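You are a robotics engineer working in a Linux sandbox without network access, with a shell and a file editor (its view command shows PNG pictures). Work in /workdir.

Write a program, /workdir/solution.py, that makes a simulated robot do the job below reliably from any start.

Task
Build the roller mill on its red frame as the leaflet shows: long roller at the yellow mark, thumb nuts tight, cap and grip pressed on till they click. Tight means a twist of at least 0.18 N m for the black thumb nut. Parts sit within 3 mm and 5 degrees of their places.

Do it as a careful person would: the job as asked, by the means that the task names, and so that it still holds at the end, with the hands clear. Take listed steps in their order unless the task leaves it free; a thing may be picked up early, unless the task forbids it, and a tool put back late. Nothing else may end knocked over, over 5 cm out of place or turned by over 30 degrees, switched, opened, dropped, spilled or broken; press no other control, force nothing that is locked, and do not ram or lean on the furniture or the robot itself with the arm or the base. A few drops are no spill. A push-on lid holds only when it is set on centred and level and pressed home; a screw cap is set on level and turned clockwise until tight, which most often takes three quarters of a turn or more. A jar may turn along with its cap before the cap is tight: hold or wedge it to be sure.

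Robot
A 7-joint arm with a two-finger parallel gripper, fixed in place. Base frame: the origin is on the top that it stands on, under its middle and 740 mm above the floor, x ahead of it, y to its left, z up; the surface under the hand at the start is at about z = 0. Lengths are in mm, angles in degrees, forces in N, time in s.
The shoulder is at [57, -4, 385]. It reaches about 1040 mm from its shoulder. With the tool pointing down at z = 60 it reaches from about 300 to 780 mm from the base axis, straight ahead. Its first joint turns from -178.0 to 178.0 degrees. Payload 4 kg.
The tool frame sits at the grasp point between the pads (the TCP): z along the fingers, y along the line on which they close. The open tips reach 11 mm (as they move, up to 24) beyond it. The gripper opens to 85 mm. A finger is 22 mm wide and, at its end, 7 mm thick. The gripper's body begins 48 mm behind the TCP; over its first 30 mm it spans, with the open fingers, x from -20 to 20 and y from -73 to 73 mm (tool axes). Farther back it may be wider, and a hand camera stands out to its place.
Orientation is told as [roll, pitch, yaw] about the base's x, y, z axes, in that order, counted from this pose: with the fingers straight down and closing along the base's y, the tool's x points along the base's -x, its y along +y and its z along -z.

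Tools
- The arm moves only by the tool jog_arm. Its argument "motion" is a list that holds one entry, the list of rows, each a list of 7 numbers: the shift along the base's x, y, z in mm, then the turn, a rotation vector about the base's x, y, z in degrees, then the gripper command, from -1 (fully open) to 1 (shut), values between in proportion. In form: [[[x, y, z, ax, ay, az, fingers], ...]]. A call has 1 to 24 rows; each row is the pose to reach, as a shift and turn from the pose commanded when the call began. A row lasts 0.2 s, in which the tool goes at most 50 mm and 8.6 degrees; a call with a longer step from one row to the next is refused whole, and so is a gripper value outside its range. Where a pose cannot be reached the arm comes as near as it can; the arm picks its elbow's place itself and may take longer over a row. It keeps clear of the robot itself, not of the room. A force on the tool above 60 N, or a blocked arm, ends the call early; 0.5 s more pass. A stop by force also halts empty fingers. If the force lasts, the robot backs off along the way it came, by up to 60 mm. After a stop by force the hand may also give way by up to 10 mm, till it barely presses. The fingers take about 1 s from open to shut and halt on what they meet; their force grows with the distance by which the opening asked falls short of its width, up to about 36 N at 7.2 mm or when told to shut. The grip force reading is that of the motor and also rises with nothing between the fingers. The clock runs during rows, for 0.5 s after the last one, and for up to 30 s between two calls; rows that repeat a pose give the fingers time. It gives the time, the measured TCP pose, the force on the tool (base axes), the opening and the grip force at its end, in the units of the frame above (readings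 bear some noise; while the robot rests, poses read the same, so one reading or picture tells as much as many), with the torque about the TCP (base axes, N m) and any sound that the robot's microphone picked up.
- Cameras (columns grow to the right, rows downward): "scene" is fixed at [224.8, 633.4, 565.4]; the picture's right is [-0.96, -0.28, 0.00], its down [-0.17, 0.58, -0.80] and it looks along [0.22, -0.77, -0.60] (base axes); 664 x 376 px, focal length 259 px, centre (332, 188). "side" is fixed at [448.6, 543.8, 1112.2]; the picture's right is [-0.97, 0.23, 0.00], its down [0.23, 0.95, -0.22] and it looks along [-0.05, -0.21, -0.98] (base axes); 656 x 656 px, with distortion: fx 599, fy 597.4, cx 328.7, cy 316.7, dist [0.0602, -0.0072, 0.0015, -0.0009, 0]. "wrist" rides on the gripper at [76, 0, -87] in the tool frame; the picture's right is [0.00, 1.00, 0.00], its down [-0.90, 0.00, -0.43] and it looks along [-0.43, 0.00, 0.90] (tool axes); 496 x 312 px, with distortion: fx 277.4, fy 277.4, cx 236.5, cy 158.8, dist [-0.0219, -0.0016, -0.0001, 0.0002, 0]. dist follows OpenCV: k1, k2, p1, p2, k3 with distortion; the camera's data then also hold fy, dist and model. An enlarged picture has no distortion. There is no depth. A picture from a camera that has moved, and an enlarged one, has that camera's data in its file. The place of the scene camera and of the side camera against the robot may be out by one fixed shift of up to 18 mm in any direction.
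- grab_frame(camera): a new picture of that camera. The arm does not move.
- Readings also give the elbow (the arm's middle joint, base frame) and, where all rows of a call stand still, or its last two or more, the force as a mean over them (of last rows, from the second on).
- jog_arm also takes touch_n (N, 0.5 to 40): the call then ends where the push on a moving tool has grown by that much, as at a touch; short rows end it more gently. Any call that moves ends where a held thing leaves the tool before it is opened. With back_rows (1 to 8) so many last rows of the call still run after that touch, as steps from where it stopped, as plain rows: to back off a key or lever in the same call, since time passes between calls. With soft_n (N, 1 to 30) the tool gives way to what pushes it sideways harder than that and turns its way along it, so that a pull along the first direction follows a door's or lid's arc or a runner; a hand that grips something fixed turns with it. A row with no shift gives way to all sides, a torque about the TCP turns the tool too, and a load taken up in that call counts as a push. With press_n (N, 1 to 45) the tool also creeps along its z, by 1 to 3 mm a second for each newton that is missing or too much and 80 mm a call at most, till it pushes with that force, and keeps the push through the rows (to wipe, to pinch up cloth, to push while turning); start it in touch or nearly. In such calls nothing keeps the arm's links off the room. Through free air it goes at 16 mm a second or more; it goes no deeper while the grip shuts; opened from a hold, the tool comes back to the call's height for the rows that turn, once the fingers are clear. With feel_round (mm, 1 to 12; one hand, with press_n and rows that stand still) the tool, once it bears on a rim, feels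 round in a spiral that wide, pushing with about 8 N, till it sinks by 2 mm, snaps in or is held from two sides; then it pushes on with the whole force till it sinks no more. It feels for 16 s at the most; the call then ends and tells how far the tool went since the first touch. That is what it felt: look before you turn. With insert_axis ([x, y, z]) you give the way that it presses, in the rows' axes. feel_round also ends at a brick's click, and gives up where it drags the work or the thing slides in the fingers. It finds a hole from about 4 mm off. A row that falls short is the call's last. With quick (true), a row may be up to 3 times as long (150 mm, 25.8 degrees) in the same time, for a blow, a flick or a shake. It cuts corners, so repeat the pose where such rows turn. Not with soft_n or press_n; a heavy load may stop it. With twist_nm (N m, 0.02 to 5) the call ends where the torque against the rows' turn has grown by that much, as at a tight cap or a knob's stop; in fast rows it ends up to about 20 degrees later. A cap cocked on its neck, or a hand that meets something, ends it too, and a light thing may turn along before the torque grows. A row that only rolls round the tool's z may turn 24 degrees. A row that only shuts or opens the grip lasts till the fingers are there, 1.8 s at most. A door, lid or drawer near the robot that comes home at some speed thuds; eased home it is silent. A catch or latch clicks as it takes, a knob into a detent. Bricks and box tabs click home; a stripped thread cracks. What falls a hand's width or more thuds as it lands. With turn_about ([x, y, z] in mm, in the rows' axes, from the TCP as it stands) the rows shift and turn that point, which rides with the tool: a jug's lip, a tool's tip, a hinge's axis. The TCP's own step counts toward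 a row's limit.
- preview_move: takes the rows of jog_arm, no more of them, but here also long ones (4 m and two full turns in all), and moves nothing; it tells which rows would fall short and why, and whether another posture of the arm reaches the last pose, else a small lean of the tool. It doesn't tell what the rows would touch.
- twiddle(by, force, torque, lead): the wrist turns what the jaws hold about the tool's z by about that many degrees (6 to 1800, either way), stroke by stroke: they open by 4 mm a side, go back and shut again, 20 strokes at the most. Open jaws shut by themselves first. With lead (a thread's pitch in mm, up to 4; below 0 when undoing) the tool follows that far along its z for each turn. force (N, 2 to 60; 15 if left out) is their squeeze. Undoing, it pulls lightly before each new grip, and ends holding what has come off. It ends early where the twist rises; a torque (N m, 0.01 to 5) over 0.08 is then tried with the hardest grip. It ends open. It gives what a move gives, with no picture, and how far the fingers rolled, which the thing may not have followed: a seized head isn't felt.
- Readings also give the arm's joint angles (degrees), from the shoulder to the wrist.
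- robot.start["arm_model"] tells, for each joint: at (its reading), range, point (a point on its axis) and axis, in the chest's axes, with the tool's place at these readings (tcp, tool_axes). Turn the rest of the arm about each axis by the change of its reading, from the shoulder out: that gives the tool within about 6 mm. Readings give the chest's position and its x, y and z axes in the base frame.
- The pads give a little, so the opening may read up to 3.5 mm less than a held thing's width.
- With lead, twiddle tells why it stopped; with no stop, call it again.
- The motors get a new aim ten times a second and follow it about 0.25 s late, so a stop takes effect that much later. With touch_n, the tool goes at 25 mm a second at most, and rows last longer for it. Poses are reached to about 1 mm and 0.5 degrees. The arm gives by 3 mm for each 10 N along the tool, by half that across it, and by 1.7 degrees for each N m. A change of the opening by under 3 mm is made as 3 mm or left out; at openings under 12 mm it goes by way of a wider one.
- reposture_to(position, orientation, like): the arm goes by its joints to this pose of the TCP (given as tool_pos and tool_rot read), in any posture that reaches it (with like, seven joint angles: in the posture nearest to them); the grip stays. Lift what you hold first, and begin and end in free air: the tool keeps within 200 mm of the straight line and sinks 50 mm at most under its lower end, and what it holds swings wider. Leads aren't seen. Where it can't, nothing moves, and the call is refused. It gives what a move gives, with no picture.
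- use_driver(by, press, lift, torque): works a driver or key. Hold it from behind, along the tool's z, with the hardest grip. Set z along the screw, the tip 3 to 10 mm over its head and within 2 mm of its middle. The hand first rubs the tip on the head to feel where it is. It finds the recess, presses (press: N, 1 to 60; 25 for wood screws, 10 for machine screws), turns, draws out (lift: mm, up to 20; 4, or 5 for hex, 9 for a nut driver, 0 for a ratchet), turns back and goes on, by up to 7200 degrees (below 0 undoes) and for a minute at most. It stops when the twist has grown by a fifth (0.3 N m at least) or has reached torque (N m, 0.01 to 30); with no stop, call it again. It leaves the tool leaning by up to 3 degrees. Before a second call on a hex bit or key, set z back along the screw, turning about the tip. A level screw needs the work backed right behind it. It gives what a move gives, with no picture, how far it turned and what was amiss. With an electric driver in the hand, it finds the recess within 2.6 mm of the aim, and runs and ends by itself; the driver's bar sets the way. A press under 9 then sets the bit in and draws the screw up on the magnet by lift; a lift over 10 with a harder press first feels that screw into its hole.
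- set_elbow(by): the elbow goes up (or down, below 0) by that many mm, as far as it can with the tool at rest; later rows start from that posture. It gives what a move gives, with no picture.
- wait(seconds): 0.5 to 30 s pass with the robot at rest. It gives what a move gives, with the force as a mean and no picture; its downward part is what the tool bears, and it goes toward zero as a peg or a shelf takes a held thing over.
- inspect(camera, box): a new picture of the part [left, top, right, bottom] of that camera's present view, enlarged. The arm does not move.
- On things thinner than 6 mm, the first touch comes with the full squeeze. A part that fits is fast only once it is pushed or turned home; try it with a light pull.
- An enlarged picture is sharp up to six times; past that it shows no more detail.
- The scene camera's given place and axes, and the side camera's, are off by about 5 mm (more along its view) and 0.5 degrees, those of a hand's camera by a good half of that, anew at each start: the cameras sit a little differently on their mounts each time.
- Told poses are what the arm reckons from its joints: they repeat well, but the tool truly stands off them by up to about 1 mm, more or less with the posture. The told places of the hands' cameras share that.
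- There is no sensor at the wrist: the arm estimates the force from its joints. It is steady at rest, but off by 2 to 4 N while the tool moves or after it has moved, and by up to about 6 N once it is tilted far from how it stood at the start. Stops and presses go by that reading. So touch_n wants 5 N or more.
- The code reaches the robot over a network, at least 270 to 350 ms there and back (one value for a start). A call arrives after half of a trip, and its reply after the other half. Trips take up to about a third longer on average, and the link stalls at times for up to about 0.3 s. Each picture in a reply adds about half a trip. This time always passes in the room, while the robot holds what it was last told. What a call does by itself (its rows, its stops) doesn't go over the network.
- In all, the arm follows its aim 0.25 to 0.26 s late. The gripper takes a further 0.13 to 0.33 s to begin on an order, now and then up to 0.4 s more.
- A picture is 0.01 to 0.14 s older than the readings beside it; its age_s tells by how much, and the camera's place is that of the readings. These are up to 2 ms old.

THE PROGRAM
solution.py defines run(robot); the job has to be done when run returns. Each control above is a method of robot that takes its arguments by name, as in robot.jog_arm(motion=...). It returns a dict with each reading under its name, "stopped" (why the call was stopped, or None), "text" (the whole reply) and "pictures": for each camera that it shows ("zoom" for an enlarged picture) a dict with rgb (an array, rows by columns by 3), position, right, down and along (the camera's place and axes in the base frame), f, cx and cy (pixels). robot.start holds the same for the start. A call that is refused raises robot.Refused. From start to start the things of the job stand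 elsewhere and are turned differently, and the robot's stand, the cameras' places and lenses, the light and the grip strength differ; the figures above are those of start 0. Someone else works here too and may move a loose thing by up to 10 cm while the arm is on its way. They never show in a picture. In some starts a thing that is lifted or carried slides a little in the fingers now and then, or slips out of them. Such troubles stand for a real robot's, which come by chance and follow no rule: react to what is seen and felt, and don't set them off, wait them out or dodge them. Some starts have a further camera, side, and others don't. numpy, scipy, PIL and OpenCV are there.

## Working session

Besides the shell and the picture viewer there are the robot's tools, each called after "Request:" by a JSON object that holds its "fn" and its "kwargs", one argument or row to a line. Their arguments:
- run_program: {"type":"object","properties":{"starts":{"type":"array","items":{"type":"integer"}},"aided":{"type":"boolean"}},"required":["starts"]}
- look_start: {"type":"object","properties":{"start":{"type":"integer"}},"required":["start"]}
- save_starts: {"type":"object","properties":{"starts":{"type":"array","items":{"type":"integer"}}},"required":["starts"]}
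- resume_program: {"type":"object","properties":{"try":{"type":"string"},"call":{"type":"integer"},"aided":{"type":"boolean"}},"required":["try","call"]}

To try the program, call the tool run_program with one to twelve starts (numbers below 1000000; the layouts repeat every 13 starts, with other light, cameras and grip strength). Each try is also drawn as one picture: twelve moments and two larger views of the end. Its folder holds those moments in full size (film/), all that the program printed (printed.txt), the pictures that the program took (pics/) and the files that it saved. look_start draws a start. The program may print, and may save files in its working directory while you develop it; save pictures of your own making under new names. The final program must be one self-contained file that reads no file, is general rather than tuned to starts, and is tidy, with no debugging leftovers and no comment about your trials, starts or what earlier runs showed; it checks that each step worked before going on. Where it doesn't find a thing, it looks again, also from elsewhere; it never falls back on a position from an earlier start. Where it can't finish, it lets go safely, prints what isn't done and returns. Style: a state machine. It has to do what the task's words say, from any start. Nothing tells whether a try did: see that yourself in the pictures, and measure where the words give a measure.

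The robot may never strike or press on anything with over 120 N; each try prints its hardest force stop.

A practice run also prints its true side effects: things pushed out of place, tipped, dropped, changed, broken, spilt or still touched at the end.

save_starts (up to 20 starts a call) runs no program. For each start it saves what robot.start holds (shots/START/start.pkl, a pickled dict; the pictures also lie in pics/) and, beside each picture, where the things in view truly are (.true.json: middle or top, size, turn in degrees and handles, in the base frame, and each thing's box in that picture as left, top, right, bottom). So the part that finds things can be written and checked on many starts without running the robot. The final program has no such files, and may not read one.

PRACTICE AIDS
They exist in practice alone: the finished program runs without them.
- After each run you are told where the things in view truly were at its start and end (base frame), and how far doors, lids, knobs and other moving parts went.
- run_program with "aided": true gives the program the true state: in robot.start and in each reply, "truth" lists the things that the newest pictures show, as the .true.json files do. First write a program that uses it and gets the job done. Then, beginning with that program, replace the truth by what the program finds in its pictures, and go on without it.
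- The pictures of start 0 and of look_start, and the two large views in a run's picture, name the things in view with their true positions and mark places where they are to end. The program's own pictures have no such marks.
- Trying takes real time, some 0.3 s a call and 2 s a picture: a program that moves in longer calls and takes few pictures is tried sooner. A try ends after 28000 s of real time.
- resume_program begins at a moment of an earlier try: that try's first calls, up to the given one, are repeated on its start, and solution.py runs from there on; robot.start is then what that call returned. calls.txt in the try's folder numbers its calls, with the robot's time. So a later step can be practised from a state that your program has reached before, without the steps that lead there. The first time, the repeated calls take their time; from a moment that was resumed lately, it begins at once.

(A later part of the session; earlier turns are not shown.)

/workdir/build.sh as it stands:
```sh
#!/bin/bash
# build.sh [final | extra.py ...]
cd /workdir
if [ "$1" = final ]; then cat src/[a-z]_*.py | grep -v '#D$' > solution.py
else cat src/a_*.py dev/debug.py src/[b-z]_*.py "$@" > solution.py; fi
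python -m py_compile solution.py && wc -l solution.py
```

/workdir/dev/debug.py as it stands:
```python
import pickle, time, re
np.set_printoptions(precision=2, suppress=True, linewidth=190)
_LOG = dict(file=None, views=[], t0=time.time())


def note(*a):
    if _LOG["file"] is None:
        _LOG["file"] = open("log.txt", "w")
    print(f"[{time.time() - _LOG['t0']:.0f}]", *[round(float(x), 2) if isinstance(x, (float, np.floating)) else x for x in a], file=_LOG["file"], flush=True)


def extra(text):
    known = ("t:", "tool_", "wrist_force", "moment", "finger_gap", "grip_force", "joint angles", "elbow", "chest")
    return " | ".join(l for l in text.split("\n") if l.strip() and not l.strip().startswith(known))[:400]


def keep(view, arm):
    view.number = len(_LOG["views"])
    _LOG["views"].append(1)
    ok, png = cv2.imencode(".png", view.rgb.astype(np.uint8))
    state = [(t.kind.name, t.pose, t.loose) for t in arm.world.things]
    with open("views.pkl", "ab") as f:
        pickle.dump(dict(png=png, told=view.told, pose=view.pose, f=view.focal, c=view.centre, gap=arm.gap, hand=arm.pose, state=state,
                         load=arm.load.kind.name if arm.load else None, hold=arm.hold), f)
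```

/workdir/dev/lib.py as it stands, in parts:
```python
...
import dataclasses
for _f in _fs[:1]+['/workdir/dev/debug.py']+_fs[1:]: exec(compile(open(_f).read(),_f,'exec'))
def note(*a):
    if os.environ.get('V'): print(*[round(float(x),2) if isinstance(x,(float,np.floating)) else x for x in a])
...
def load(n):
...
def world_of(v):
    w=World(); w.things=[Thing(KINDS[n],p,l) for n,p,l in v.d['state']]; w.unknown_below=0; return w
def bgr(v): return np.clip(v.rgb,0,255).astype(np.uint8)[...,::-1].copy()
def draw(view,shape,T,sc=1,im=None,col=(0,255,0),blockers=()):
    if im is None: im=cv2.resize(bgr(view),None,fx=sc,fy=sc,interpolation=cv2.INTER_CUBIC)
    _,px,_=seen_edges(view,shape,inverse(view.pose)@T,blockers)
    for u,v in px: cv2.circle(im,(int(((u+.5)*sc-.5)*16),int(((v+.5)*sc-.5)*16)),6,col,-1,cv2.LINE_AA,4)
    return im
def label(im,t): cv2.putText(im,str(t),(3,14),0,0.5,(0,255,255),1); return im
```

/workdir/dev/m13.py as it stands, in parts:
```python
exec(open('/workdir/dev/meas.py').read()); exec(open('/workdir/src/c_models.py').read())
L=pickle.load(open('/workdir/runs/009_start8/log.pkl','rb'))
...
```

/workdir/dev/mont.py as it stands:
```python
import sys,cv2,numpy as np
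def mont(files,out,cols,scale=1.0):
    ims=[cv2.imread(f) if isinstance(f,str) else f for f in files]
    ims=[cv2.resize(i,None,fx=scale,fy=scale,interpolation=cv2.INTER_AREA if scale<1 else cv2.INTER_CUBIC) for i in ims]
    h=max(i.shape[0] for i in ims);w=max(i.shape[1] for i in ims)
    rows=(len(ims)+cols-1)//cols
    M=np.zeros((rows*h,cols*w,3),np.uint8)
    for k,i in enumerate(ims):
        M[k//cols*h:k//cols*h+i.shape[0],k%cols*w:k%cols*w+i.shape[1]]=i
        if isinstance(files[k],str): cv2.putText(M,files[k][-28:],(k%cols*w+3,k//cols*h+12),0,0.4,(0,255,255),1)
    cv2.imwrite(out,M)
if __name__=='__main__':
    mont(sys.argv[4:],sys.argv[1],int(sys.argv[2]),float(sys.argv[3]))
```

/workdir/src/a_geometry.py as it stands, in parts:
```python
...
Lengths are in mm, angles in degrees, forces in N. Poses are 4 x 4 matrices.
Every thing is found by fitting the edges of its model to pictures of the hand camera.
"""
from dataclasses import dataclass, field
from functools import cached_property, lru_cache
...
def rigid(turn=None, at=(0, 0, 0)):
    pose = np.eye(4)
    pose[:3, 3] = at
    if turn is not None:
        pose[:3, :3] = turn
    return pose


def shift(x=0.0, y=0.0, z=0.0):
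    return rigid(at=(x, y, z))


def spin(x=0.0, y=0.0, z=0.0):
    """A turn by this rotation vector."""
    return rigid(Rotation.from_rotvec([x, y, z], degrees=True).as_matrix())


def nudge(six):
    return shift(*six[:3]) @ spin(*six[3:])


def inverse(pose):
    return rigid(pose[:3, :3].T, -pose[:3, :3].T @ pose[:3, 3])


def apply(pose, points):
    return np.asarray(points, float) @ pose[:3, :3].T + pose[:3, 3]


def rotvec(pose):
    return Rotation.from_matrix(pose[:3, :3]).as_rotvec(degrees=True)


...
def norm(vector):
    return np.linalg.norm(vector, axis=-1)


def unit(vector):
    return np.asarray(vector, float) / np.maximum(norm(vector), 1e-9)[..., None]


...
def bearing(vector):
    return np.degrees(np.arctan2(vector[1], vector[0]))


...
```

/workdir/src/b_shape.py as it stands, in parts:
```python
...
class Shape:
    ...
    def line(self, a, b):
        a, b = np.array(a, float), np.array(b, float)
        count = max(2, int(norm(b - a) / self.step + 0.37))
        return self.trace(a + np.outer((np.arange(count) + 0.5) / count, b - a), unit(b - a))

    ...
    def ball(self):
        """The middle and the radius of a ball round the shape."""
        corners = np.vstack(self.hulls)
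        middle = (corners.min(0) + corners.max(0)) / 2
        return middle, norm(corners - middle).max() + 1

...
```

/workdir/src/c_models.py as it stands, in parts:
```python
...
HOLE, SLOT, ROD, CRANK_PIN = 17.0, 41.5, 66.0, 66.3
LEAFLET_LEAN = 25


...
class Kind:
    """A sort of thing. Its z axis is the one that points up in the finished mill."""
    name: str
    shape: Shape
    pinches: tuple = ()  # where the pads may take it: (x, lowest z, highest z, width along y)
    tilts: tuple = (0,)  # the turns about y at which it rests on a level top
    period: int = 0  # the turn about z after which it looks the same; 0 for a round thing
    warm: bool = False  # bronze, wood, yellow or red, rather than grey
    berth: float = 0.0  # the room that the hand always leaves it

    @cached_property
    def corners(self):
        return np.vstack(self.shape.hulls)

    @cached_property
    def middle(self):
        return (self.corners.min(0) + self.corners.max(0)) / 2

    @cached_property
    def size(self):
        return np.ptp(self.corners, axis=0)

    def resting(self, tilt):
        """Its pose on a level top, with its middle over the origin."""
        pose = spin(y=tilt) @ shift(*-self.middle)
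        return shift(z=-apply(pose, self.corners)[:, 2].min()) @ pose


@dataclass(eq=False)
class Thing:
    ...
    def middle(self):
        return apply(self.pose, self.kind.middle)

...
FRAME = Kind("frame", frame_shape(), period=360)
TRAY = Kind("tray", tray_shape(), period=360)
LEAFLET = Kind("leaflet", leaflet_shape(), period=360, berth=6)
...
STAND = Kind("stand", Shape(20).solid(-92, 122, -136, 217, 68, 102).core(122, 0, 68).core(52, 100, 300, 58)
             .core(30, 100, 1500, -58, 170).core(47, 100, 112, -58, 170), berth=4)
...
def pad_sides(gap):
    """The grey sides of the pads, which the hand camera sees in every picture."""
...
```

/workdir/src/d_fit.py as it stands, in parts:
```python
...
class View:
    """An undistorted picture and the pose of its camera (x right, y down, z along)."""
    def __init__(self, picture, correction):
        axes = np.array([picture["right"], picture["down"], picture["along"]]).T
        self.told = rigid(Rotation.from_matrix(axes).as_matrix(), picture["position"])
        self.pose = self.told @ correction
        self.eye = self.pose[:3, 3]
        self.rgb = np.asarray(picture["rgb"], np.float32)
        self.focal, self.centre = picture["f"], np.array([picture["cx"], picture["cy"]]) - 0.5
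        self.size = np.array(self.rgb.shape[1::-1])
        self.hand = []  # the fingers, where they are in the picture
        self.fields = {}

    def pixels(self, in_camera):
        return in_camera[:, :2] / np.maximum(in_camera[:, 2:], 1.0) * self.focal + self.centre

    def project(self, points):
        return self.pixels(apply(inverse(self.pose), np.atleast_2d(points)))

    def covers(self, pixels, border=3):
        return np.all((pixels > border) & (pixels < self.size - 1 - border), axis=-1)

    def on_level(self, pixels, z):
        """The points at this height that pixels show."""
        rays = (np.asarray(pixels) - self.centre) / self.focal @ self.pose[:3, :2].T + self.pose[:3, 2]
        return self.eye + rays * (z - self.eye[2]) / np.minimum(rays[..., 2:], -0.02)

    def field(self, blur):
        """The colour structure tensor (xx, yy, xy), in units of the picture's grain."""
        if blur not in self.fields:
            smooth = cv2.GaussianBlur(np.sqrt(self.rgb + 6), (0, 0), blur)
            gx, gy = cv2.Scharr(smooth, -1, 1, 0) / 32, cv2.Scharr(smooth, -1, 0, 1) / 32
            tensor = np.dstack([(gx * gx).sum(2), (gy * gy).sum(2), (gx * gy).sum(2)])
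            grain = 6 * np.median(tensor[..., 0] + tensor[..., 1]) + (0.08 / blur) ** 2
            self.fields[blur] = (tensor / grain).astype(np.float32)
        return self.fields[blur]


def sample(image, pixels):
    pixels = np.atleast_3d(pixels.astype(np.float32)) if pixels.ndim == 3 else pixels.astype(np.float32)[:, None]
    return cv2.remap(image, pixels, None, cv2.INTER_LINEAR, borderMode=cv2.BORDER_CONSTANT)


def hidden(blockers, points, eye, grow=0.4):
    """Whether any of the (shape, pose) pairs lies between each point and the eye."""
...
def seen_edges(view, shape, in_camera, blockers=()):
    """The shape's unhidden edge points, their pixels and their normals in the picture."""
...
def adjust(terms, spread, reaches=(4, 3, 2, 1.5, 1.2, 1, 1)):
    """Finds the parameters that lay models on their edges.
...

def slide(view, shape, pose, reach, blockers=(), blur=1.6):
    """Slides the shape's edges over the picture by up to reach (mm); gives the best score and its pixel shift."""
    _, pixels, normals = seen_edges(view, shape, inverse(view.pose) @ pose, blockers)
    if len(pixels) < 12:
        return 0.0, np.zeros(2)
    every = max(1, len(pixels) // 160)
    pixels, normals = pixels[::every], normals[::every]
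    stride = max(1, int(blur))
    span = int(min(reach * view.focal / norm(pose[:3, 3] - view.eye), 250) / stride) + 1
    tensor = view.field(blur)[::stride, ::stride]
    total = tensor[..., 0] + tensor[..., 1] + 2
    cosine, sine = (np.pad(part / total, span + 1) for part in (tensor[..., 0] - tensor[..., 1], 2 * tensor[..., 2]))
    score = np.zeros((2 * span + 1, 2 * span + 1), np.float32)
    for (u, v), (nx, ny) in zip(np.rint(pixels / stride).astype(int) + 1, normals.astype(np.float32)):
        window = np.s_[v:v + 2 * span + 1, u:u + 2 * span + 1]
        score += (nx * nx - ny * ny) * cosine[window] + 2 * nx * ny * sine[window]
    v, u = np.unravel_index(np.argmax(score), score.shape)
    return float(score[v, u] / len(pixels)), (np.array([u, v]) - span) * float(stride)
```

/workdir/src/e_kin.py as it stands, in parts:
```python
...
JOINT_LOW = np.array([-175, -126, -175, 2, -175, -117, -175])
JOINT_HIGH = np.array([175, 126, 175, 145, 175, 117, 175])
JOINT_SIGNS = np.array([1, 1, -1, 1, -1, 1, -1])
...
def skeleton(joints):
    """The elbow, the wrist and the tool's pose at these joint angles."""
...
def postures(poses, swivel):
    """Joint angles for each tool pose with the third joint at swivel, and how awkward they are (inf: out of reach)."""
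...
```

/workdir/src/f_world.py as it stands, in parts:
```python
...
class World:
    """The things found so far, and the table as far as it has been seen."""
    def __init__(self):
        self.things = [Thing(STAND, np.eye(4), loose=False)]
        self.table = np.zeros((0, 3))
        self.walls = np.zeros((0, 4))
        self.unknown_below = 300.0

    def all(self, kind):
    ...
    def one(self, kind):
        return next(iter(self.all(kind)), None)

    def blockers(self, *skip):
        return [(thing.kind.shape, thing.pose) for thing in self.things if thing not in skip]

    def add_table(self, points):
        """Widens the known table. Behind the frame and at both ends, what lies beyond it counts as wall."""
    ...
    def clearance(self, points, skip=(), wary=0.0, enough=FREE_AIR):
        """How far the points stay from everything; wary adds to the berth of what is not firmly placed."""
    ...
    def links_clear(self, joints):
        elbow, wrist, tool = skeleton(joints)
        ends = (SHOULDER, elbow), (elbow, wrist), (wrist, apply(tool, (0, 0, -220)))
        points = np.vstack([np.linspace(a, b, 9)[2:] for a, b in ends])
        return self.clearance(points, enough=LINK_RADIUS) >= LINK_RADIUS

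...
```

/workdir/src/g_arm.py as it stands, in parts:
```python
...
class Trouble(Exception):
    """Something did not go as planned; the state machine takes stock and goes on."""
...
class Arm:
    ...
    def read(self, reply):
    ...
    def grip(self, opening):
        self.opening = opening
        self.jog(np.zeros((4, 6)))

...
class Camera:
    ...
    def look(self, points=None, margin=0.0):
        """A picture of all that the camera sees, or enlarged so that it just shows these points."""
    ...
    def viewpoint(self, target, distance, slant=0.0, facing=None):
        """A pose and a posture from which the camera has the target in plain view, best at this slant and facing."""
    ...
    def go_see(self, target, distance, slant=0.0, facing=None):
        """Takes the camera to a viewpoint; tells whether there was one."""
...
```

View /workdir/view/a.png

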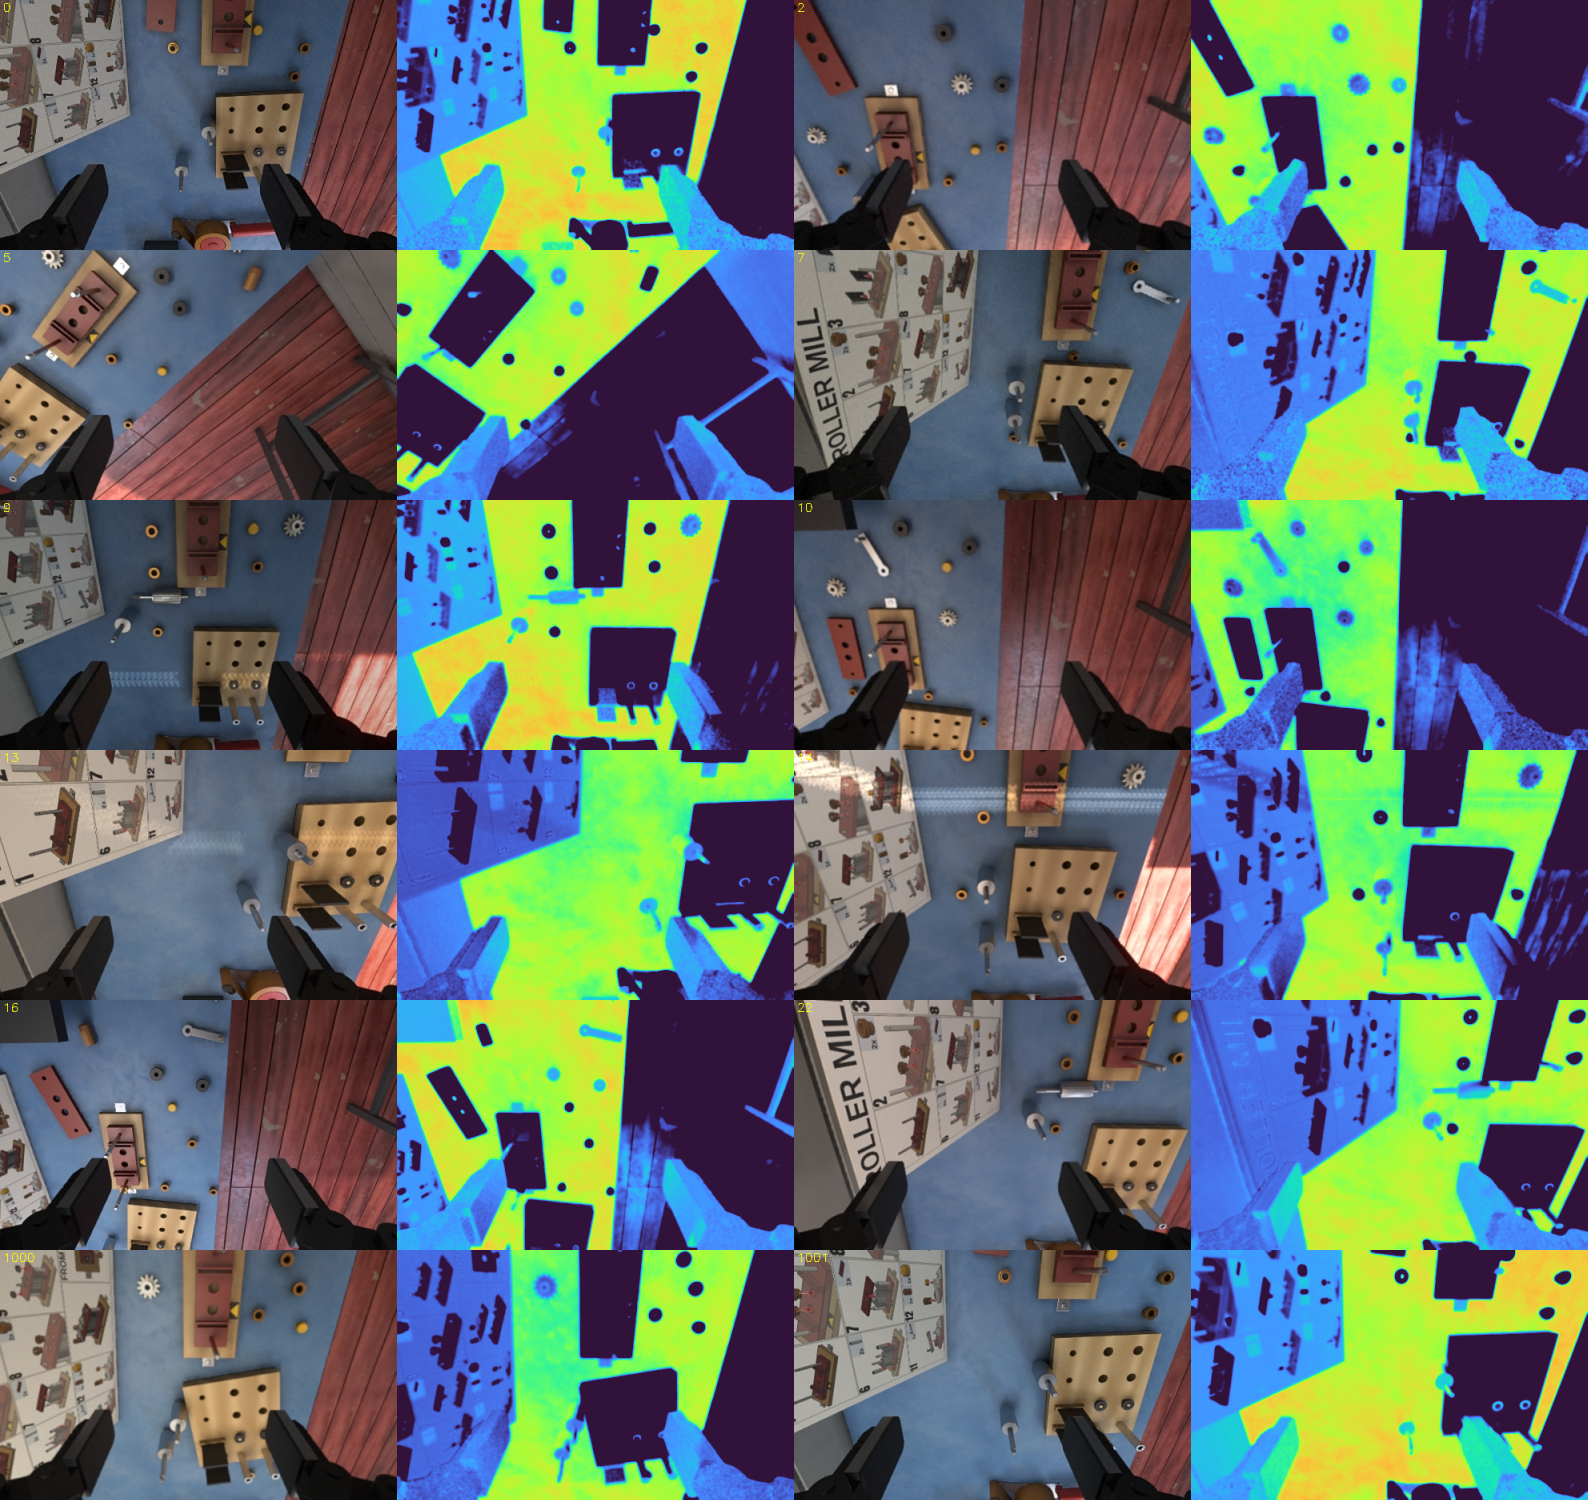

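```bash
cd /workdir; python - <<'E'
p='/workdir/src/d_fit.py'; s=open(p).read()
s=s.replace('''    def field(self, blur):''','''    @cached_property
    def ground(self):
        """For each pixel, the point that it would show of a bare table."""
        return self.on_level(np.dstack(np.meshgrid(*map(np.arange, self.size))), 0.0)

    @cached_property
    def blueness(self):
        """About 0.4 on the table, 0 on grey things, below -0.3 on warm ones."""
        smooth = cv2.GaussianBlur(self.rgb, (0, 0), 0.9) + 10
        return np.log(smooth[..., 2] / smooth[..., 0])

    def covered(self, blockers, grow):
        """The pixels in which these things stand before the table."""
        ground = self.ground[::2, ::2]
        coarse = hidden(blockers, ground.reshape(-1, 3), self.eye, grow).reshape(ground.shape[:2])
        return coarse.repeat(2, 0).repeat(2, 1)[:self.size[1], :self.size[0]]

    def field(self, blur):''')
s=s.replace('''def slide(view, shape, pose, reach, blockers=(), blur=1.6):
    """Slides the shape's edges over the picture by up to reach (mm); gives the best score and its pixel shift."""''','''def locate(views, shape, pose, spread, blockers=(), reaches=(4, 3, 2, 1.5, 1.2, 1, 1), axes=np.eye(4)):
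    """Shifts and turns a pose, along these axes, till the shape fits the pictures. Gives it and its match."""
    pivot = rigid(axes[:3, :3], apply(pose, shape.ball[0]))
    from_pivot = inverse(pivot) @ pose
    terms = [(view, shape, lambda six, to_view=inverse(view.pose) @ pivot: to_view @ nudge(six) @ from_pivot, blockers)
             for view in views]
    six, matches = adjust(terms, np.maximum(spread, 1e-3), reaches)
    return pivot @ nudge(six) @ from_pivot, float(np.mean(matches))


def slide(view, shape, pose, reach, blockers=(), blur=1.6):
    """Slides the shape on its level by up to reach (mm) to where it fits best. Gives the score and the pose."""''')
s=s.replace('''    _, pixels, normals = seen_edges(view, shape, inverse(view.pose) @ pose, blockers)
    if len(pixels) < 12:
        return 0.0, np.zeros(2)''','''    points, pixels, normals = seen_edges(view, shape, inverse(view.pose) @ pose, blockers)
    if len(pixels) < 12:
        return 0.0, pose''')
s=s.replace('''    return float(score[v, u] / len(pixels)), (np.array([u, v]) - span) * float(stride)
''','''    middle = apply(pose, points.mean(0))
    moved = view.on_level(view.project(middle)[0] + (np.array([u, v]) - span) * stride, middle[2])
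    return float(score[v, u] / len(pixels)), shift(*(moved - middle)) @ pose
''')
open(p,'w').write(s)
p='/workdir/src/a_geometry.py'; s=open(p).read()
s=s.replace('''    return rigid(Rotation.from_rotvec([x, y, z], degrees=True).as_matrix())''','''    return rigid(cv2.Rodrigues(np.radians([float(x), y, z]))[0])''')
open(p,'w').write(s)
E
cat > src/h_find.py <<'E'
# ---------------------------------------------------------------- finding things

SURVEY_DISTANCE = 460.0
ON_TOP = (4, 4, 0.3, 0, 0, 4)  # how far a thing that rests on a top may be from where it is thought to be
COARSE = (8, 6, 4, 3, 2, 1.5, 1.2, 1, 1)


def opened(mask, size):
    return cv2.morphologyEx(mask.astype(np.uint8), cv2.MORPH_OPEN, np.ones((size, size), np.uint8)) > 0


def patches(mask):
    """The connected patches of a mask, largest first."""
    count, labels, stats, _ = cv2.connectedComponentsWithStats(mask.astype(np.uint8))
    return [labels == k for k in sorted(range(1, count), key=lambda k: -stats[k, cv2.CC_STAT_AREA])[:40]]


class Finder:
    def __init__(self, robot, world, arm, camera):
        self.robot, self.world, self.arm, self.camera = robot, world, arm, camera
        self.blue = 0.2  # what is bluer than this is the table

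    def table_in_scene(self):
        """Places on the table that the arm can look down on, as the fixed camera shows them."""
        view = View(self.robot.start["pictures"]["scene"], np.eye(4))
        points = view.ground[opened(view.blueness > 0.25, 5) & ~view.covered(self.world.blockers(), 25)]
        return points[abs(norm(points) - 470) < 200]

    def overview(self):
        """A wide picture, which also tells how far the table reaches."""
        view = self.camera.look()
        free = ~view.covered(view.hand + self.world.blockers(), 5) & (norm(view.ground - view.eye) < 1200)
        blue = view.blueness[free & (view.blueness > 0.2)]
        if len(blue) > 10000:
            self.blue = max(0.12, 0.5 * float(np.median(blue)))
        for patch in patches(opened(free & (view.blueness > 1.3 * self.blue), 5)):
            if patch.sum() > 1500:
                self.world.add_table(view.ground[patch])
        return view

    def unexplained(self, view, below=None):
        """The pixels within the table's outline that show neither the table nor a known thing."""
        ground = view.ground[::2, ::2]
        outline = self.world.table[:, :2]
        inside = np.ones(ground.shape[:2], bool)
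        for a, b in zip(outline, np.roll(outline, -1, axis=0)):
            inside &= (ground[..., :2] - a) @ unit((a[1] - b[1], b[0] - a[0])) > 2
        odd = inside.repeat(2, 0).repeat(2, 1) & (view.blueness < (self.blue if below is None else below))
        return opened(odd & ~view.covered(view.hand + self.world.blockers(), 3.5), 3)

    def find_board(self, kind, view):
        """Looks for the frame or the tray among the large warm patches of a picture."""
        found = []
        for patch in patches(self.unexplained(view, -0.3))[:3]:
            spot = view.on_level(np.argwhere(patch)[:, ::-1].mean(0), 25) * (1, 1, 0)
            if patch.sum() * (norm(spot - view.eye) / view.focal) ** 2 > 9000:
                slid = [slide(view, kind.shape, shift(*spot) @ spin(z=yaw), 90) for yaw in range(0, 360, 3)]
                for _, pose in sorted(slid, key=lambda pair: -pair[0])[:6]:
                    pose = slide(view, kind.shape, pose, 10)[1]
                    found.append(locate([view], kind.shape, pose, (5, 5, 5, 0, 0, 3)))
        pose, match = max(found, key=lambda pair: pair[1], default=(None, 0))
        note("board", kind.name, sorted(round(m, 2) for _, m in found))  #D
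        if match < 0.4 or not view.covers(view.project(pose[:3, 3]), 30)[0]:
            return None
        close = self.camera.look(apply(pose, kind.corners), 8)
        turns = [locate([close], kind.shape, pose @ spin(z=yaw), (5, 5, 5, 0, 0, 2), reaches=COARSE) for yaw in (0, 180)]
        if kind is FRAME:
            colours = [sample(close.rgb, close.project(apply(pose, MARK)))[:, 0].mean(0) + 10 for pose, _ in turns]
            pose, match = turns[int(np.argmax([green / blue for _, green, blue in colours]))]
        else:
            pose, match = max(turns, key=lambda pair: pair[1])
        note("  close", pose[:3, 3], bearing(pose[:3, 0]), [m for _, m in turns])  #D
        if match < 0.35:
            return None
        self.world.things.append(Thing(kind, pose, loose=False))
        return self.world.things[-1]

    def calibrate(self):
        """Finds how the camera sits on the hand, from the finger pads and from the frame seen from all sides.

        Gives the wide pictures that were taken on the way.
        """
        frame, camera, arm = self.world.one(FRAME), self.camera, self.arm
        pads, frames, wide = [], [], []
        for opening in (66, 24):
            arm.grip(opening)
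            shape = pad_sides(arm.gap)
            pads.append([(camera.look(), shape), (camera.look(apply(arm.pose, shape.points), 10), shape)])
        arm.grip(WIDE_OPEN)
        for turn in (0, 90, 180, 270):
            if camera.go_see(frame.pose[:3, 3], SURVEY_DISTANCE, 25, bearing(frame.pose[:3, 0]) + turn):
                wide.append(self.overview())
                frames.append([(wide[-1], FRAME.shape), (camera.look(frame.corners, 10), FRAME.shape)])
        camera.correction, frame.pose, match = mounting(pads, frames, camera.mount, frame.pose)
        if match < 0.3:
            raise Trouble("the camera could not be calibrated")
        for view in wide:
            view.correct(camera.correction)
        return wide

    def find_leaflet(self, views):
        """Finds the leaflet behind the frame by its outline against the table."""
        frame = self.world.one(FRAME).pose
        outlines = [view.two_tone(view.blueness > self.blue) for view in views]
        front = max(outlines, key=lambda view: -view.pose[:3, 2] @ frame[:3, 1])
        seeds = [frame @ shift(x, y) @ spin(z=yaw) @ spin(x=LEAFLET_LEAN)
                 for x, y, yaw in product(range(-160, 161, 80), range(-300, -130, 40), range(-18, 19, 3))]
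        slid = sorted((slide(front, LEAFLET.shape, seed, 45, blur=2.5) for seed in seeds), key=lambda pair: -pair[0])
        found = [locate(outlines, LEAFLET.shape, pose, (20, 20, 0, 1, 0, 4), self.world.blockers(), COARSE, frame)
                 for _, pose in slid[:8]]
        pose, match = max(found, key=lambda pair: pair[1])
        note("leaflet", (inverse(frame) @ pose)[:3, 3], rotvec(inverse(frame) @ pose), [round(m, 2) for _, m in found])  #D
        if match > 0.15:
            self.world.things.append(Thing(LEAFLET, pose, loose=False))


def mounting(pads, frames, mount, frame_pose):
    """The camera's correction and the frame's pose that agree best with these (wide, enlarged) pairs of pictures."""
    correction = np.eye(4)
    for which, reaches in ((0, COARSE), (1, COARSE[1:])):
        def on_hand(values):
            return inverse(mount @ correction @ nudge(values[:6]))

        def on_table(told, k):
            return lambda values: (inverse(told @ correction @ nudge(values[:6]))
                                   @ shift(*values[12 + 3 * k:15 + 3 * k]) @ frame_pose @ nudge(values[6:12]))

        terms = [(*pair[which], on_hand, ()) for pair in pads]
        terms += [(*pair[which], on_table(pair[which][0].told, k), ()) for k, pair in enumerate(frames)]
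        spread = [3, 3, 4, 0.4, 0.4, 0.4, 6, 6, 6, 0.1, 0.1, 1] + [0.5] * 3 * len(frames)
        values, matches = adjust(terms, spread, reaches)
        correction, frame_pose = correction @ nudge(values[:6]), frame_pose @ nudge(values[6:12])
        note("mounting", correction[:3, 3], rotvec(correction), frame_pose[:3, 3], rotvec(frame_pose), np.array(matches), values[12:])  #D
    return correction, frame_pose, min(np.mean(matches[:len(pads)]), np.mean(matches[len(pads):]))


E
python - <<'E'
p='/workdir/src/d_fit.py'; s=open(p).read()
s=s.replace('''        self.pose = self.told @ correction
        self.eye = self.pose[:3, 3]
''','''        self.correct(correction)
''')
s=s.replace('''    def pixels(self, in_camera):''','''    def correct(self, correction):
        self.pose = self.told @ correction
        self.eye = self.pose[:3, 3]
        vars(self).pop("ground", None)

    def two_tone(self, mask):
        """The same view with a mask in place of its picture."""
        view = copy(self)
        view.rgb, view.fields = np.dstack([mask * np.float32(100) + 50] * 3), {}
        return view

    def pixels(self, in_camera):''')
open(p,'w').write(s)
p='/workdir/src/a_geometry.py'; s=open(p).read()
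s=s.replace('from dataclasses','from copy import copy\nfrom dataclasses')
open(p,'w').write(s)
p='/workdir/src/c_models.py'; s=open(p).read()
s=s.replace('LEAFLET_LEAN = 25\n','MARK = [(20.9, 39, 16.3), (17, 43, 16.3), (25, 43, 16.3)]  # points of the yellow mark on the frame\nLEAFLET_LEAN = 25\n')
open(p,'w').write(s)
p='/workdir/src/f_world.py'; s=open(p).read()
s=s.replace('''        self.table = np.zeros((0, 3))
        self.walls = np.zeros((0, 4))
''','''        self.table = np.zeros((0, 3))  # its outline, anticlockwise
        self.walls = np.zeros((0, 4))
''').replace('''        self.unknown_below = 300.0
''','''        self.unknown_below = 290.0
        self.add_table(STAND.corners * (1, 1, 0))
''')
open(p,'w').write(s)
E
cat > dev/x3.py <<'E'
def run(robot):
    world=World(); arm=Arm(robot,world); cam=Camera(robot,arm); fi=Finder(robot,world,arm,cam)
    arm.line(shift(z=max(0,380-arm.pose[2,3]))@arm.aim)
    pts=fi.table_in_scene(); t=np.median(pts,0); note('target',t)
    cam.go_see(t,SURVEY_DISTANCE,0)
    v=fi.overview()
    fr=fi.find_board(FRAME,v)
    wide=fi.calibrate()
    fi.find_leaflet(wide)
    note('walls',world.walls)
    cam.go_see(apply(fr.pose,(280,0,0)),SURVEY_DISTANCE,10)
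    v=fi.overview(); fi.find_board(TRAY,v)
    for p in ((280,0),(0,0),(-300,60),(-450,0),(450,100),(0,150)):
        if p!=(280,0) and not cam.go_see(apply(fr.pose,(*p,0)),SURVEY_DISTANCE,10): note('no view',p); continue
        v=fi.overview(); note('view',v.number,p)
        for patch in patches(fi.unexplained(v)):
            P=v.on_level(np.argwhere(patch)[:,::-1],8); c=P.mean(0); area=patch.sum()*(norm(c-v.eye)/v.focal)**2
            if 60<area<14000 and norm(c[:2])<900:
                z=cam.look(P,22); note('  blob',z.number,c,area)
    note('walls',world.walls)
E
./build.sh dev/x3.py
```

```text
1072 solution.py
```

Request:
{"fn": "run_program", "kwargs": {
  "starts": [0]
}}

```text
start 0: the program crashed; ended at 82 s after 62 calls; force stops 0; side effects: none; picture: runs/012_start0/film.png
truly, at the start (base frame, mm): bronze bush middle [414.0, 332.0, 9.0], turned 148.0 degrees; bronze bush middle [415.0, 63.0, 9.0], turned -7.0 degrees; long drive roller middle [679.0, 78.0, 69.0], turned 147.0 degrees; roller washer middle [647.0, 317.0, 39.0], turned -177.0 degrees; spacer tube middle [702.0, 319.0, 65.0], turned -177.0 degrees; cheek panel middle [707.0, 205.0, 65.0], turned -177.0 degrees; roller gear middle [-14.0, 263.0, 10.0], turned -135.0 degrees; bronze bush middle [472.0, 323.0, 9.0], turned -22.0 degrees; bronze bush middle [269.0, 394.0, 9.0], turned 139.0 degrees; short idler roller middle [579.0, 137.0, 60.0], turned 40.0 degrees; roller washer middle [649.0, 262.0, 39.0], turned -177.0 degrees; spacer tube middle [704.0, 265.0, 65.0], turned -177.0 degrees; cheek panel middle [657.0, 202.0, 65.0], turned -177.0 degrees; roller gear middle [150.0, 95.0, 10.0], turned 156.0 degrees; bearing plate middle [300.0, 48.0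, 6.0], turned 174.0 degrees; crank arm middle [-126.0, 186.0, 18.0], turned -152.0 degrees
truly, at the end (base frame, mm): bronze bush middle [414.0, 332.0, 9.0], turned 148.0 degrees; bronze bush middle [415.0, 63.0, 9.0], turned -7.0 degrees; long drive roller middle [679.0, 78.0, 69.0], turned 147.0 degrees; roller washer middle [647.0, 317.0, 39.0], turned -177.0 degrees; spacer tube middle [702.0, 319.0, 65.0], turned -177.0 degrees; cheek panel middle [707.0, 205.0, 65.0], turned -177.0 degrees; roller gear middle [-14.0, 263.0, 10.0], turned -135.0 degrees; bronze bush middle [472.0, 323.0, 9.0], turned -22.0 degrees; bronze bush middle [269.0, 394.0, 9.0], turned 139.0 degrees; short idler roller middle [579.0, 137.0, 60.0], turned 40.0 degrees; roller washer middle [649.0, 262.0, 39.0], turned -177.0 degrees; spacer tube middle [704.0, 265.0, 65.0], turned -177.0 degrees; cheek panel middle [657.0, 202.0, 65.0], turned -177.0 degrees; roller gear middle [150.0, 95.0, 10.0], turned 156.0 degrees; bearing plate middle [300.0, 48.0, 6.0], turned 174.0 degrees; crank arm middle [-126.0, 186.0, 18.0], turned -152.0 degrees
Traceback (most recent call last):
  File "solution.py", line 1066, in run
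    if p!=(280,0) and not cam.go_see(apply(fr.pose,(*p,0)),SURVEY_DISTANCE,10): note('no view',p); continue
                          ~~~~~~~~~~^^^^^^^^^^^^^^^^^^^^^^^^^^^^^^^^^^^^^^^^^^
  File "solution.py", line 913, in go_see
    self.arm.travel(*place)
    ~~~~~~~~~~~~~~~^^^^^^^^
  File "solution.py", line 843, in travel
    raise Trouble("no clear way was found")
<run_path>.Trouble: no clear way was found
```

```bash
cd /workdir; grep -v "   read" runs/012_start0/log.txt | cut -c1-260; tail -3 runs/012_start0/log.txt; cat > dev/ov.py <<'E'
exec(open('dev/lib.py').read())
V=load(sys.argv[1]); idx=eval(sys.argv[2]); ims=[]
for i in idx:
    if i>=len(V): continue
    v=V[i]; w=world_of(v); sc=float(sys.argv[4]) if len(sys.argv)>4 else 1
    im=cv2.resize(bgr(v),None,fx=sc,fy=sc,interpolation=cv2.INTER_CUBIC if sc>1 else cv2.INTER_AREA)
    if len(sys.argv)<=5:
        for t in w.things:
            if t.kind is not STAND: draw(v,t.kind.shape,t.pose,sc,im,(0,255,0),w.blockers(t))
    ims.append(label(im,v.number))
mont(ims,'view/a.png',int(sys.argv[3]))
E
python dev/ov.py 12 "range(0,24)" 4 .8
```

```text
[0] target [152.49 298.3    0.  ]
[0]   travel 1 legs to [151.81 302.78 357.24] [ 63.35  -0.29   0.   117.92 -12.05  56.29  62.82] room 14.0
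[3] board frame [0.69, 0.69, 0.69, 0.69, 0.69, 0.7]
[4]   close [335.66 166.59  -5.11] 0.17 [0.736103127498212, 0.7154841333934512]
[7]   travel 1 legs to [262.56 194.95 343.45] [ 43.9    0.87   0.   118.21  -0.    60.92 116.1 ] room 14.0
[8]   travel 1 legs to [347.65  89.1  343.45] [ 17.21   3.54   0.   115.39  -0.    61.08 -97.21] room 14.0
[11]   travel 1 legs to [414.06 164.94 343.45] [ 24.98  14.93   0.   101.24   0.    63.83 -24.98] room 14.0
[13]   travel 1 legs to [350.9  243.51 343.45] [ 39.93  13.53   0.   103.15  -0.    63.32  40.07] room 14.0
[15] mounting [ 4.12 -0.68 -0.36] [-0.09 -0.03  0.13] [338.16 168.69  -2.91] [ 0.01  0.01 -0.11] [0.82 0.88 0.69 0.68 0.67 0.68] [-0.06  0.12 -0.18  0.09  0.02  0.02 -0.07 -0.04  0.1   0.05 -0.09  0.07]
[15] mounting [ 4.26 -0.67 -0.55] [-0.16 -0.07  0.24] [338.21 168.75  -2.37] [ 0.04  0.02 -0.22] [0.82 0.86 0.76 0.8  0.77 0.82] [ 0.    0.23 -0.2   0.3   0.05 -0.06 -0.24 -0.08  0.18 -0.06 -0.2   0.09]
[16] leaflet [  15.43 -204.17    6.82] [28.14 -0.61 -2.38] [0.92, 0.92, 0.92, 0.92, 0.92, 0.92, 0.92, 0.92]
[16] walls [[ -0.     1.     0.   173.69]
 [  1.     0.    -0.   263.03]
 [ -1.    -0.     0.   829.47]]
[16]   travel 1 legs to [621.75 170.49 354.79] [12.23 34.22  0.   69.66 -9.54 68.26 50.7 ] room 14.0
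[19] board tray [0.3, 0.32, 0.38, 0.4, 0.4, 0.41, 0.69, 0.69, 0.69, 0.94, 0.94, 0.94]
[20]   close [618.63 254.07   0.96] 2.69 [0.961028171401906, 0.7010531570122255]
[20] view 16 (280, 0)
[21]   blob 17 [356.58  31.83   8.  ] 3165.06
[21]   blob 18 [564.67 125.91   8.  ] 1690.5
[21]   blob 19 [681.25  53.3    8.  ] 1195.89
[21]   blob 20 [468.13 323.85   8.  ] 773.04
[22]   blob 21 [408.5  333.42   8.  ] 811.18
[22]   blob 22 [268.66 333.11   8.  ] 991.94
[22]   blob 23 [377.96 231.26   8.  ] 734.77
[23]   blob 24 [412.49  61.34   8.  ] 634.1
[23]   blob 25 [687.53  20.1    8.  ] 99.81
[23]   travel 1 legs to [341.75 171.57 354.87] [ 24.9   -0.29   0.   118.41  -8.69  52.33  39.84] room 14.0
[24] view 26 (0, 0)
[24]   blob 27 [299.08  46.13   8.  ] 10487.91
[25]   blob 28 [608.1  125.19   8.  ] 3274.4
[25]   blob 29 [727.54  52.73   8.  ] 2446.54
[25]   blob 30 [ 71.92 291.38   8.  ] 1802.74
[26]   blob 31 [-15.78 262.77   8.  ] 2096.82
[26]   blob 32 [147.46  94.65   8.  ] 1304.13
[26]   blob 33 [271.9 332.6   8. ] 774.25
[26]   blob 34 [413.53 332.95   8.  ] 732.54
[27]   blob 35 [153.69 341.41   8.  ] 839.9
[27]   blob 36 [265.97 394.74   8.  ] 743.39
[27]   blob 37 [412.36  61.67   8.  ] 658.74
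[28]   blob 38 [378.41 230.9    8.  ] 527.62
[28]   blob 39 [468.01 315.12   8.  ] 130.18
[28]   travel 1 legs to [ 79.08 296.98 346.33] [ 86.32   2.86   0.   115.52   0.    61.62 -26.32] room 14.0
[30] view 40 (-300, 60)
[30]   blob 41 [ 75.29 288.75   8.  ] 1218.72
[30]   blob 42 [-15.62 261.35   8.  ] 1184.81
[31]   blob 43 [146.88  93.91   8.  ] 1251.95
[31]   blob 44 [156.77 338.15   8.  ] 840.03
[31]   blob 45 [376.46 231.76   8.  ] 1012.41
[31]   blob 46 [410.71  60.76   8.  ] 1258.08
[32]   blob 47 [-101.61  202.32    8.  ] 187.26
[31]   blob 45 [376.46 231.76   8.  ] 1012.41
[31]   blob 46 [410.71  60.76   8.  ] 1258.08
[32]   blob 47 [-101.61  202.32    8.  ] 187.26
```

View /workdir/view/a.png

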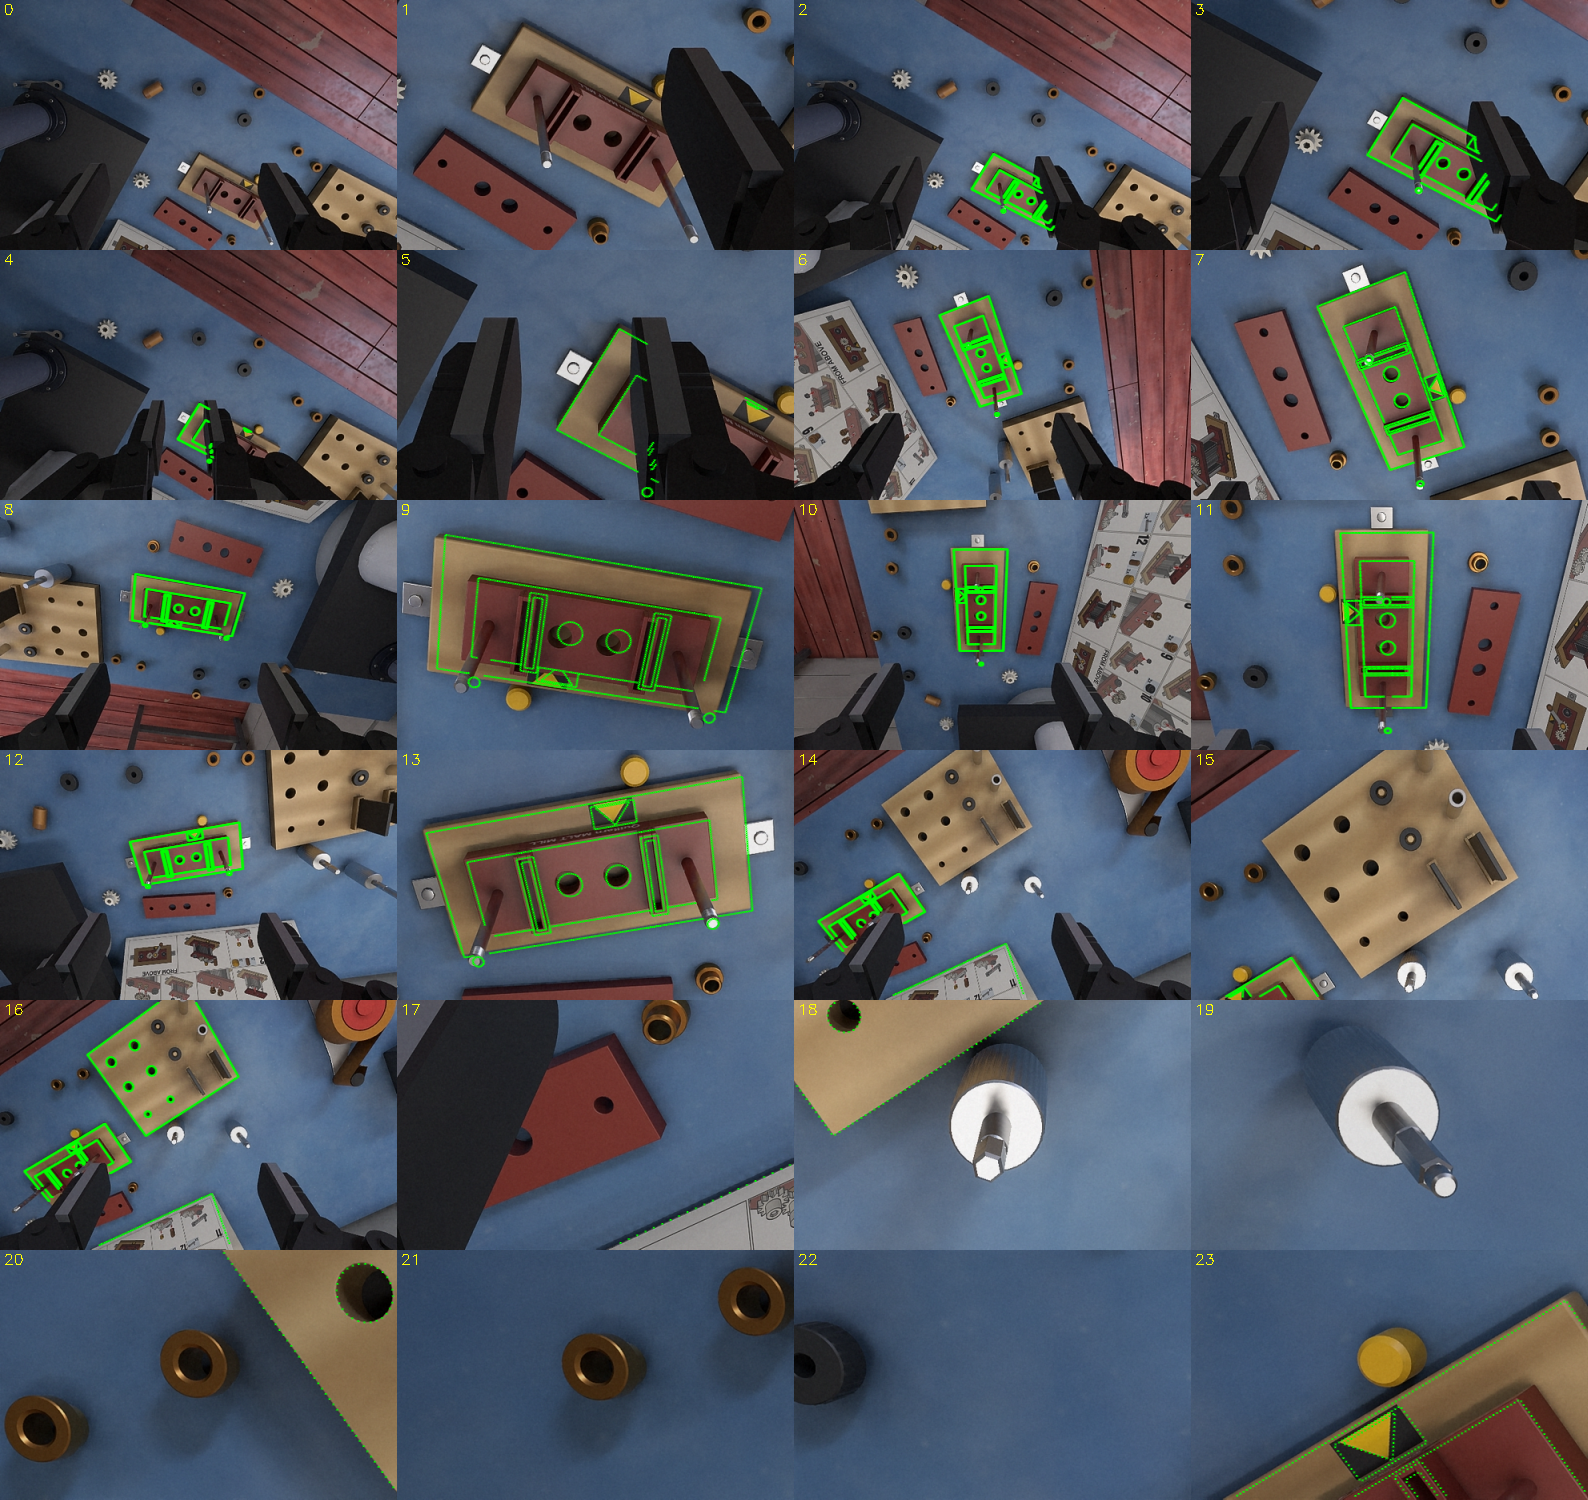

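```bash
cd /workdir; python - <<'E'
p='/workdir/dev/debug.py'; s=open(p).read()
s=s.replace("load=arm.load.kind.name","joints=arm.joints, table=arm.world.table, below=arm.world.unknown_below, load=arm.load.kind.name")
open(p,'w').write(s)
p='/workdir/dev/lib.py'; s=open(p).read()
s=s.replace("w.unknown_below=0; return w","w.unknown_below=v.d.get('below',290); w.add_table(v.d.get('table',np.array([[-263,-173,0],[829,-173,0],[829,420,0],[-263,420,0.]]))); return w")
s+='''
class FakeRobot:
    class Refused(Exception): pass
    def __init__(s,start): s.start=start
def fake(v,start=0):
    rb=FakeRobot(pickle.load(open(f'/workdir/shots/{start}/start.pkl','rb'))); w=world_of(v); arm=Arm(rb,w); cam=Camera(rb,arm)
    arm.pose=arm.aim=v.d['hand']; arm.gap=v.d['gap']; arm.joints=v.d.get('joints',postures(arm.pose[None],0)[0][0]); cam.correction=inverse(v.told)@v.pose
    return rb,w,arm,cam
'''
open(p,'w').write(s)
E
cat > dev/t2.py <<'E'
exec(open('dev/lib.py').read())
V=load(12); rb,w,arm,cam=fake(V[40]); fr=w.one(FRAME)
pose,j=cam.viewpoint(apply(fr.pose,(-450,0,0)),460,10); print(pose,j,arm.joints)
for q in np.linspace(arm.joints,j,12):
    e,wr,t=skeleton(q); print(q,e,wr,t[:3,3],w.clearance(apply(t,arm.outline())),w.links_clear(q))
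E
python dev/t2.py
```

```text
[[  -0.17   -0.98    0.   -132.23]
 [  -0.98    0.17    0.     64.48]
 [   0.      0.     -1.    408.68]
 [   0.      0.      0.      1.  ]] [161.46 -14.11   0.   117.9    0.    76.21  98.54] [ 86.21   2.75   0.   115.63  -0.2   61.54 -25.91]
[ 86.21   2.75   0.   115.63  -0.2   61.54 -25.91] [ 61.34  20.14 805.32] [ 79.64 296.16 655.9 ] [ 78.7 296.7 346.4] 18.0 True
[ 93.05   1.22   0.   115.83  -0.19  62.87 -14.6 ] [ 59.52   8.93 805.71] [ 44.64 288.54 662.73] [ 43.72 288.92 353.23] 18.0 True
[ 99.89  -0.32   0.   116.04  -0.17  64.21  -3.28] [ 60.4   -2.28 805.79] [ 11.76 276.75 669.34] [ 10.89 276.99 359.84] 18.0 False
[106.73  -1.85   0.   116.25  -0.15  65.54   8.03] [ 63.91 -13.   805.58] [-18.51 261.21 675.72] [-19.31 261.33 366.22] 10.794602881992155 False
[113.57  -3.38   0.   116.45  -0.13  66.87  19.35] [ 69.92 -22.75 805.07] [-45.74 242.38 681.87] [-46.46 242.39 372.37] -10.934885390457833 False
[120.41  -4.91   0.   116.66  -0.11  68.21  30.66] [ 78.25 -31.09 804.25] [-69.58 220.76 687.78] [-70.19 220.7  378.28] -31.463182131071093 False
[127.25  -6.45   0.   116.86  -0.09  69.54  41.97] [ 88.6  -37.61 803.14] [-89.76 196.93 693.46] [-90.26 196.81 383.96] -32.50433939362179 False
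[134.09  -7.98   0.   117.07  -0.07  70.88  53.29] [100.65 -41.95 801.73] [-106.09  171.43  698.89] [-106.48  171.29  389.39] -30.290603242898474 False
[140.93  -9.51   0.   117.28  -0.06  72.21  64.6 ] [113.99 -43.82 800.01] [-118.48  144.87  704.08] [-118.76  144.72  394.58] -27.43990380577611 False
[147.78 -11.04   0.   117.48  -0.04  73.54  75.92] [128.2  -42.99 798.01] [-126.9   117.81  709.03] [-127.08  117.69  399.53] -6.988403831998781 False
[154.62 -12.58   0.   117.69  -0.02  74.88  87.23] [142.79 -39.28 795.7 ] [-131.44   90.83  713.73] [-131.52   90.76  404.23] 12.26640642060169 True
[161.46 -14.11   0.   117.9    0.    76.21  98.54] [157.26 -32.62 793.1 ] [-132.23   64.48  718.18] [-132.23   64.48  408.68] 18.0 True
```

```bash
cd /workdir; sed -i 's/^JOINT_HIGH = np.array(\[175, 126, 175, 145, 175, 117, 175\])/JOINT_HIGH = np.array([120, 126, 175, 145, 175, 117, 175])  # the first joint stops short of the stand'"'"'s pole/' src/e_kin.py; sed -i 's/^LEAFLET_LEAN = 25/LEAFLET_LEAN = 28/' src/c_models.py
python - <<'E'
p='/workdir/dev/x3.py'; s=open(p).read()
s=s.replace("if p!=(280,0) and not cam.go_see(apply(fr.pose,(*p,0)),SURVEY_DISTANCE,10): note('no view',p); continue","""try:
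            if p!=(280,0) and not cam.go_see(apply(fr.pose,(*p,0)),SURVEY_DISTANCE,10): note('no view',p); continue
        except Trouble as e: note('trouble',e); continue""")
s=s.replace("((280,0),(0,0),(-300,60),(-450,0),(450,100),(0,150))","((280,0),(0,0),(-330,60),(420,100))")
s=s.replace("60<area<14000 and","60<area<14000 and v.covers(v.project(P),4).all() and")
open(p,'w').write(s)
E
./build.sh dev/x3.py
```

```text
1074 solution.py
```

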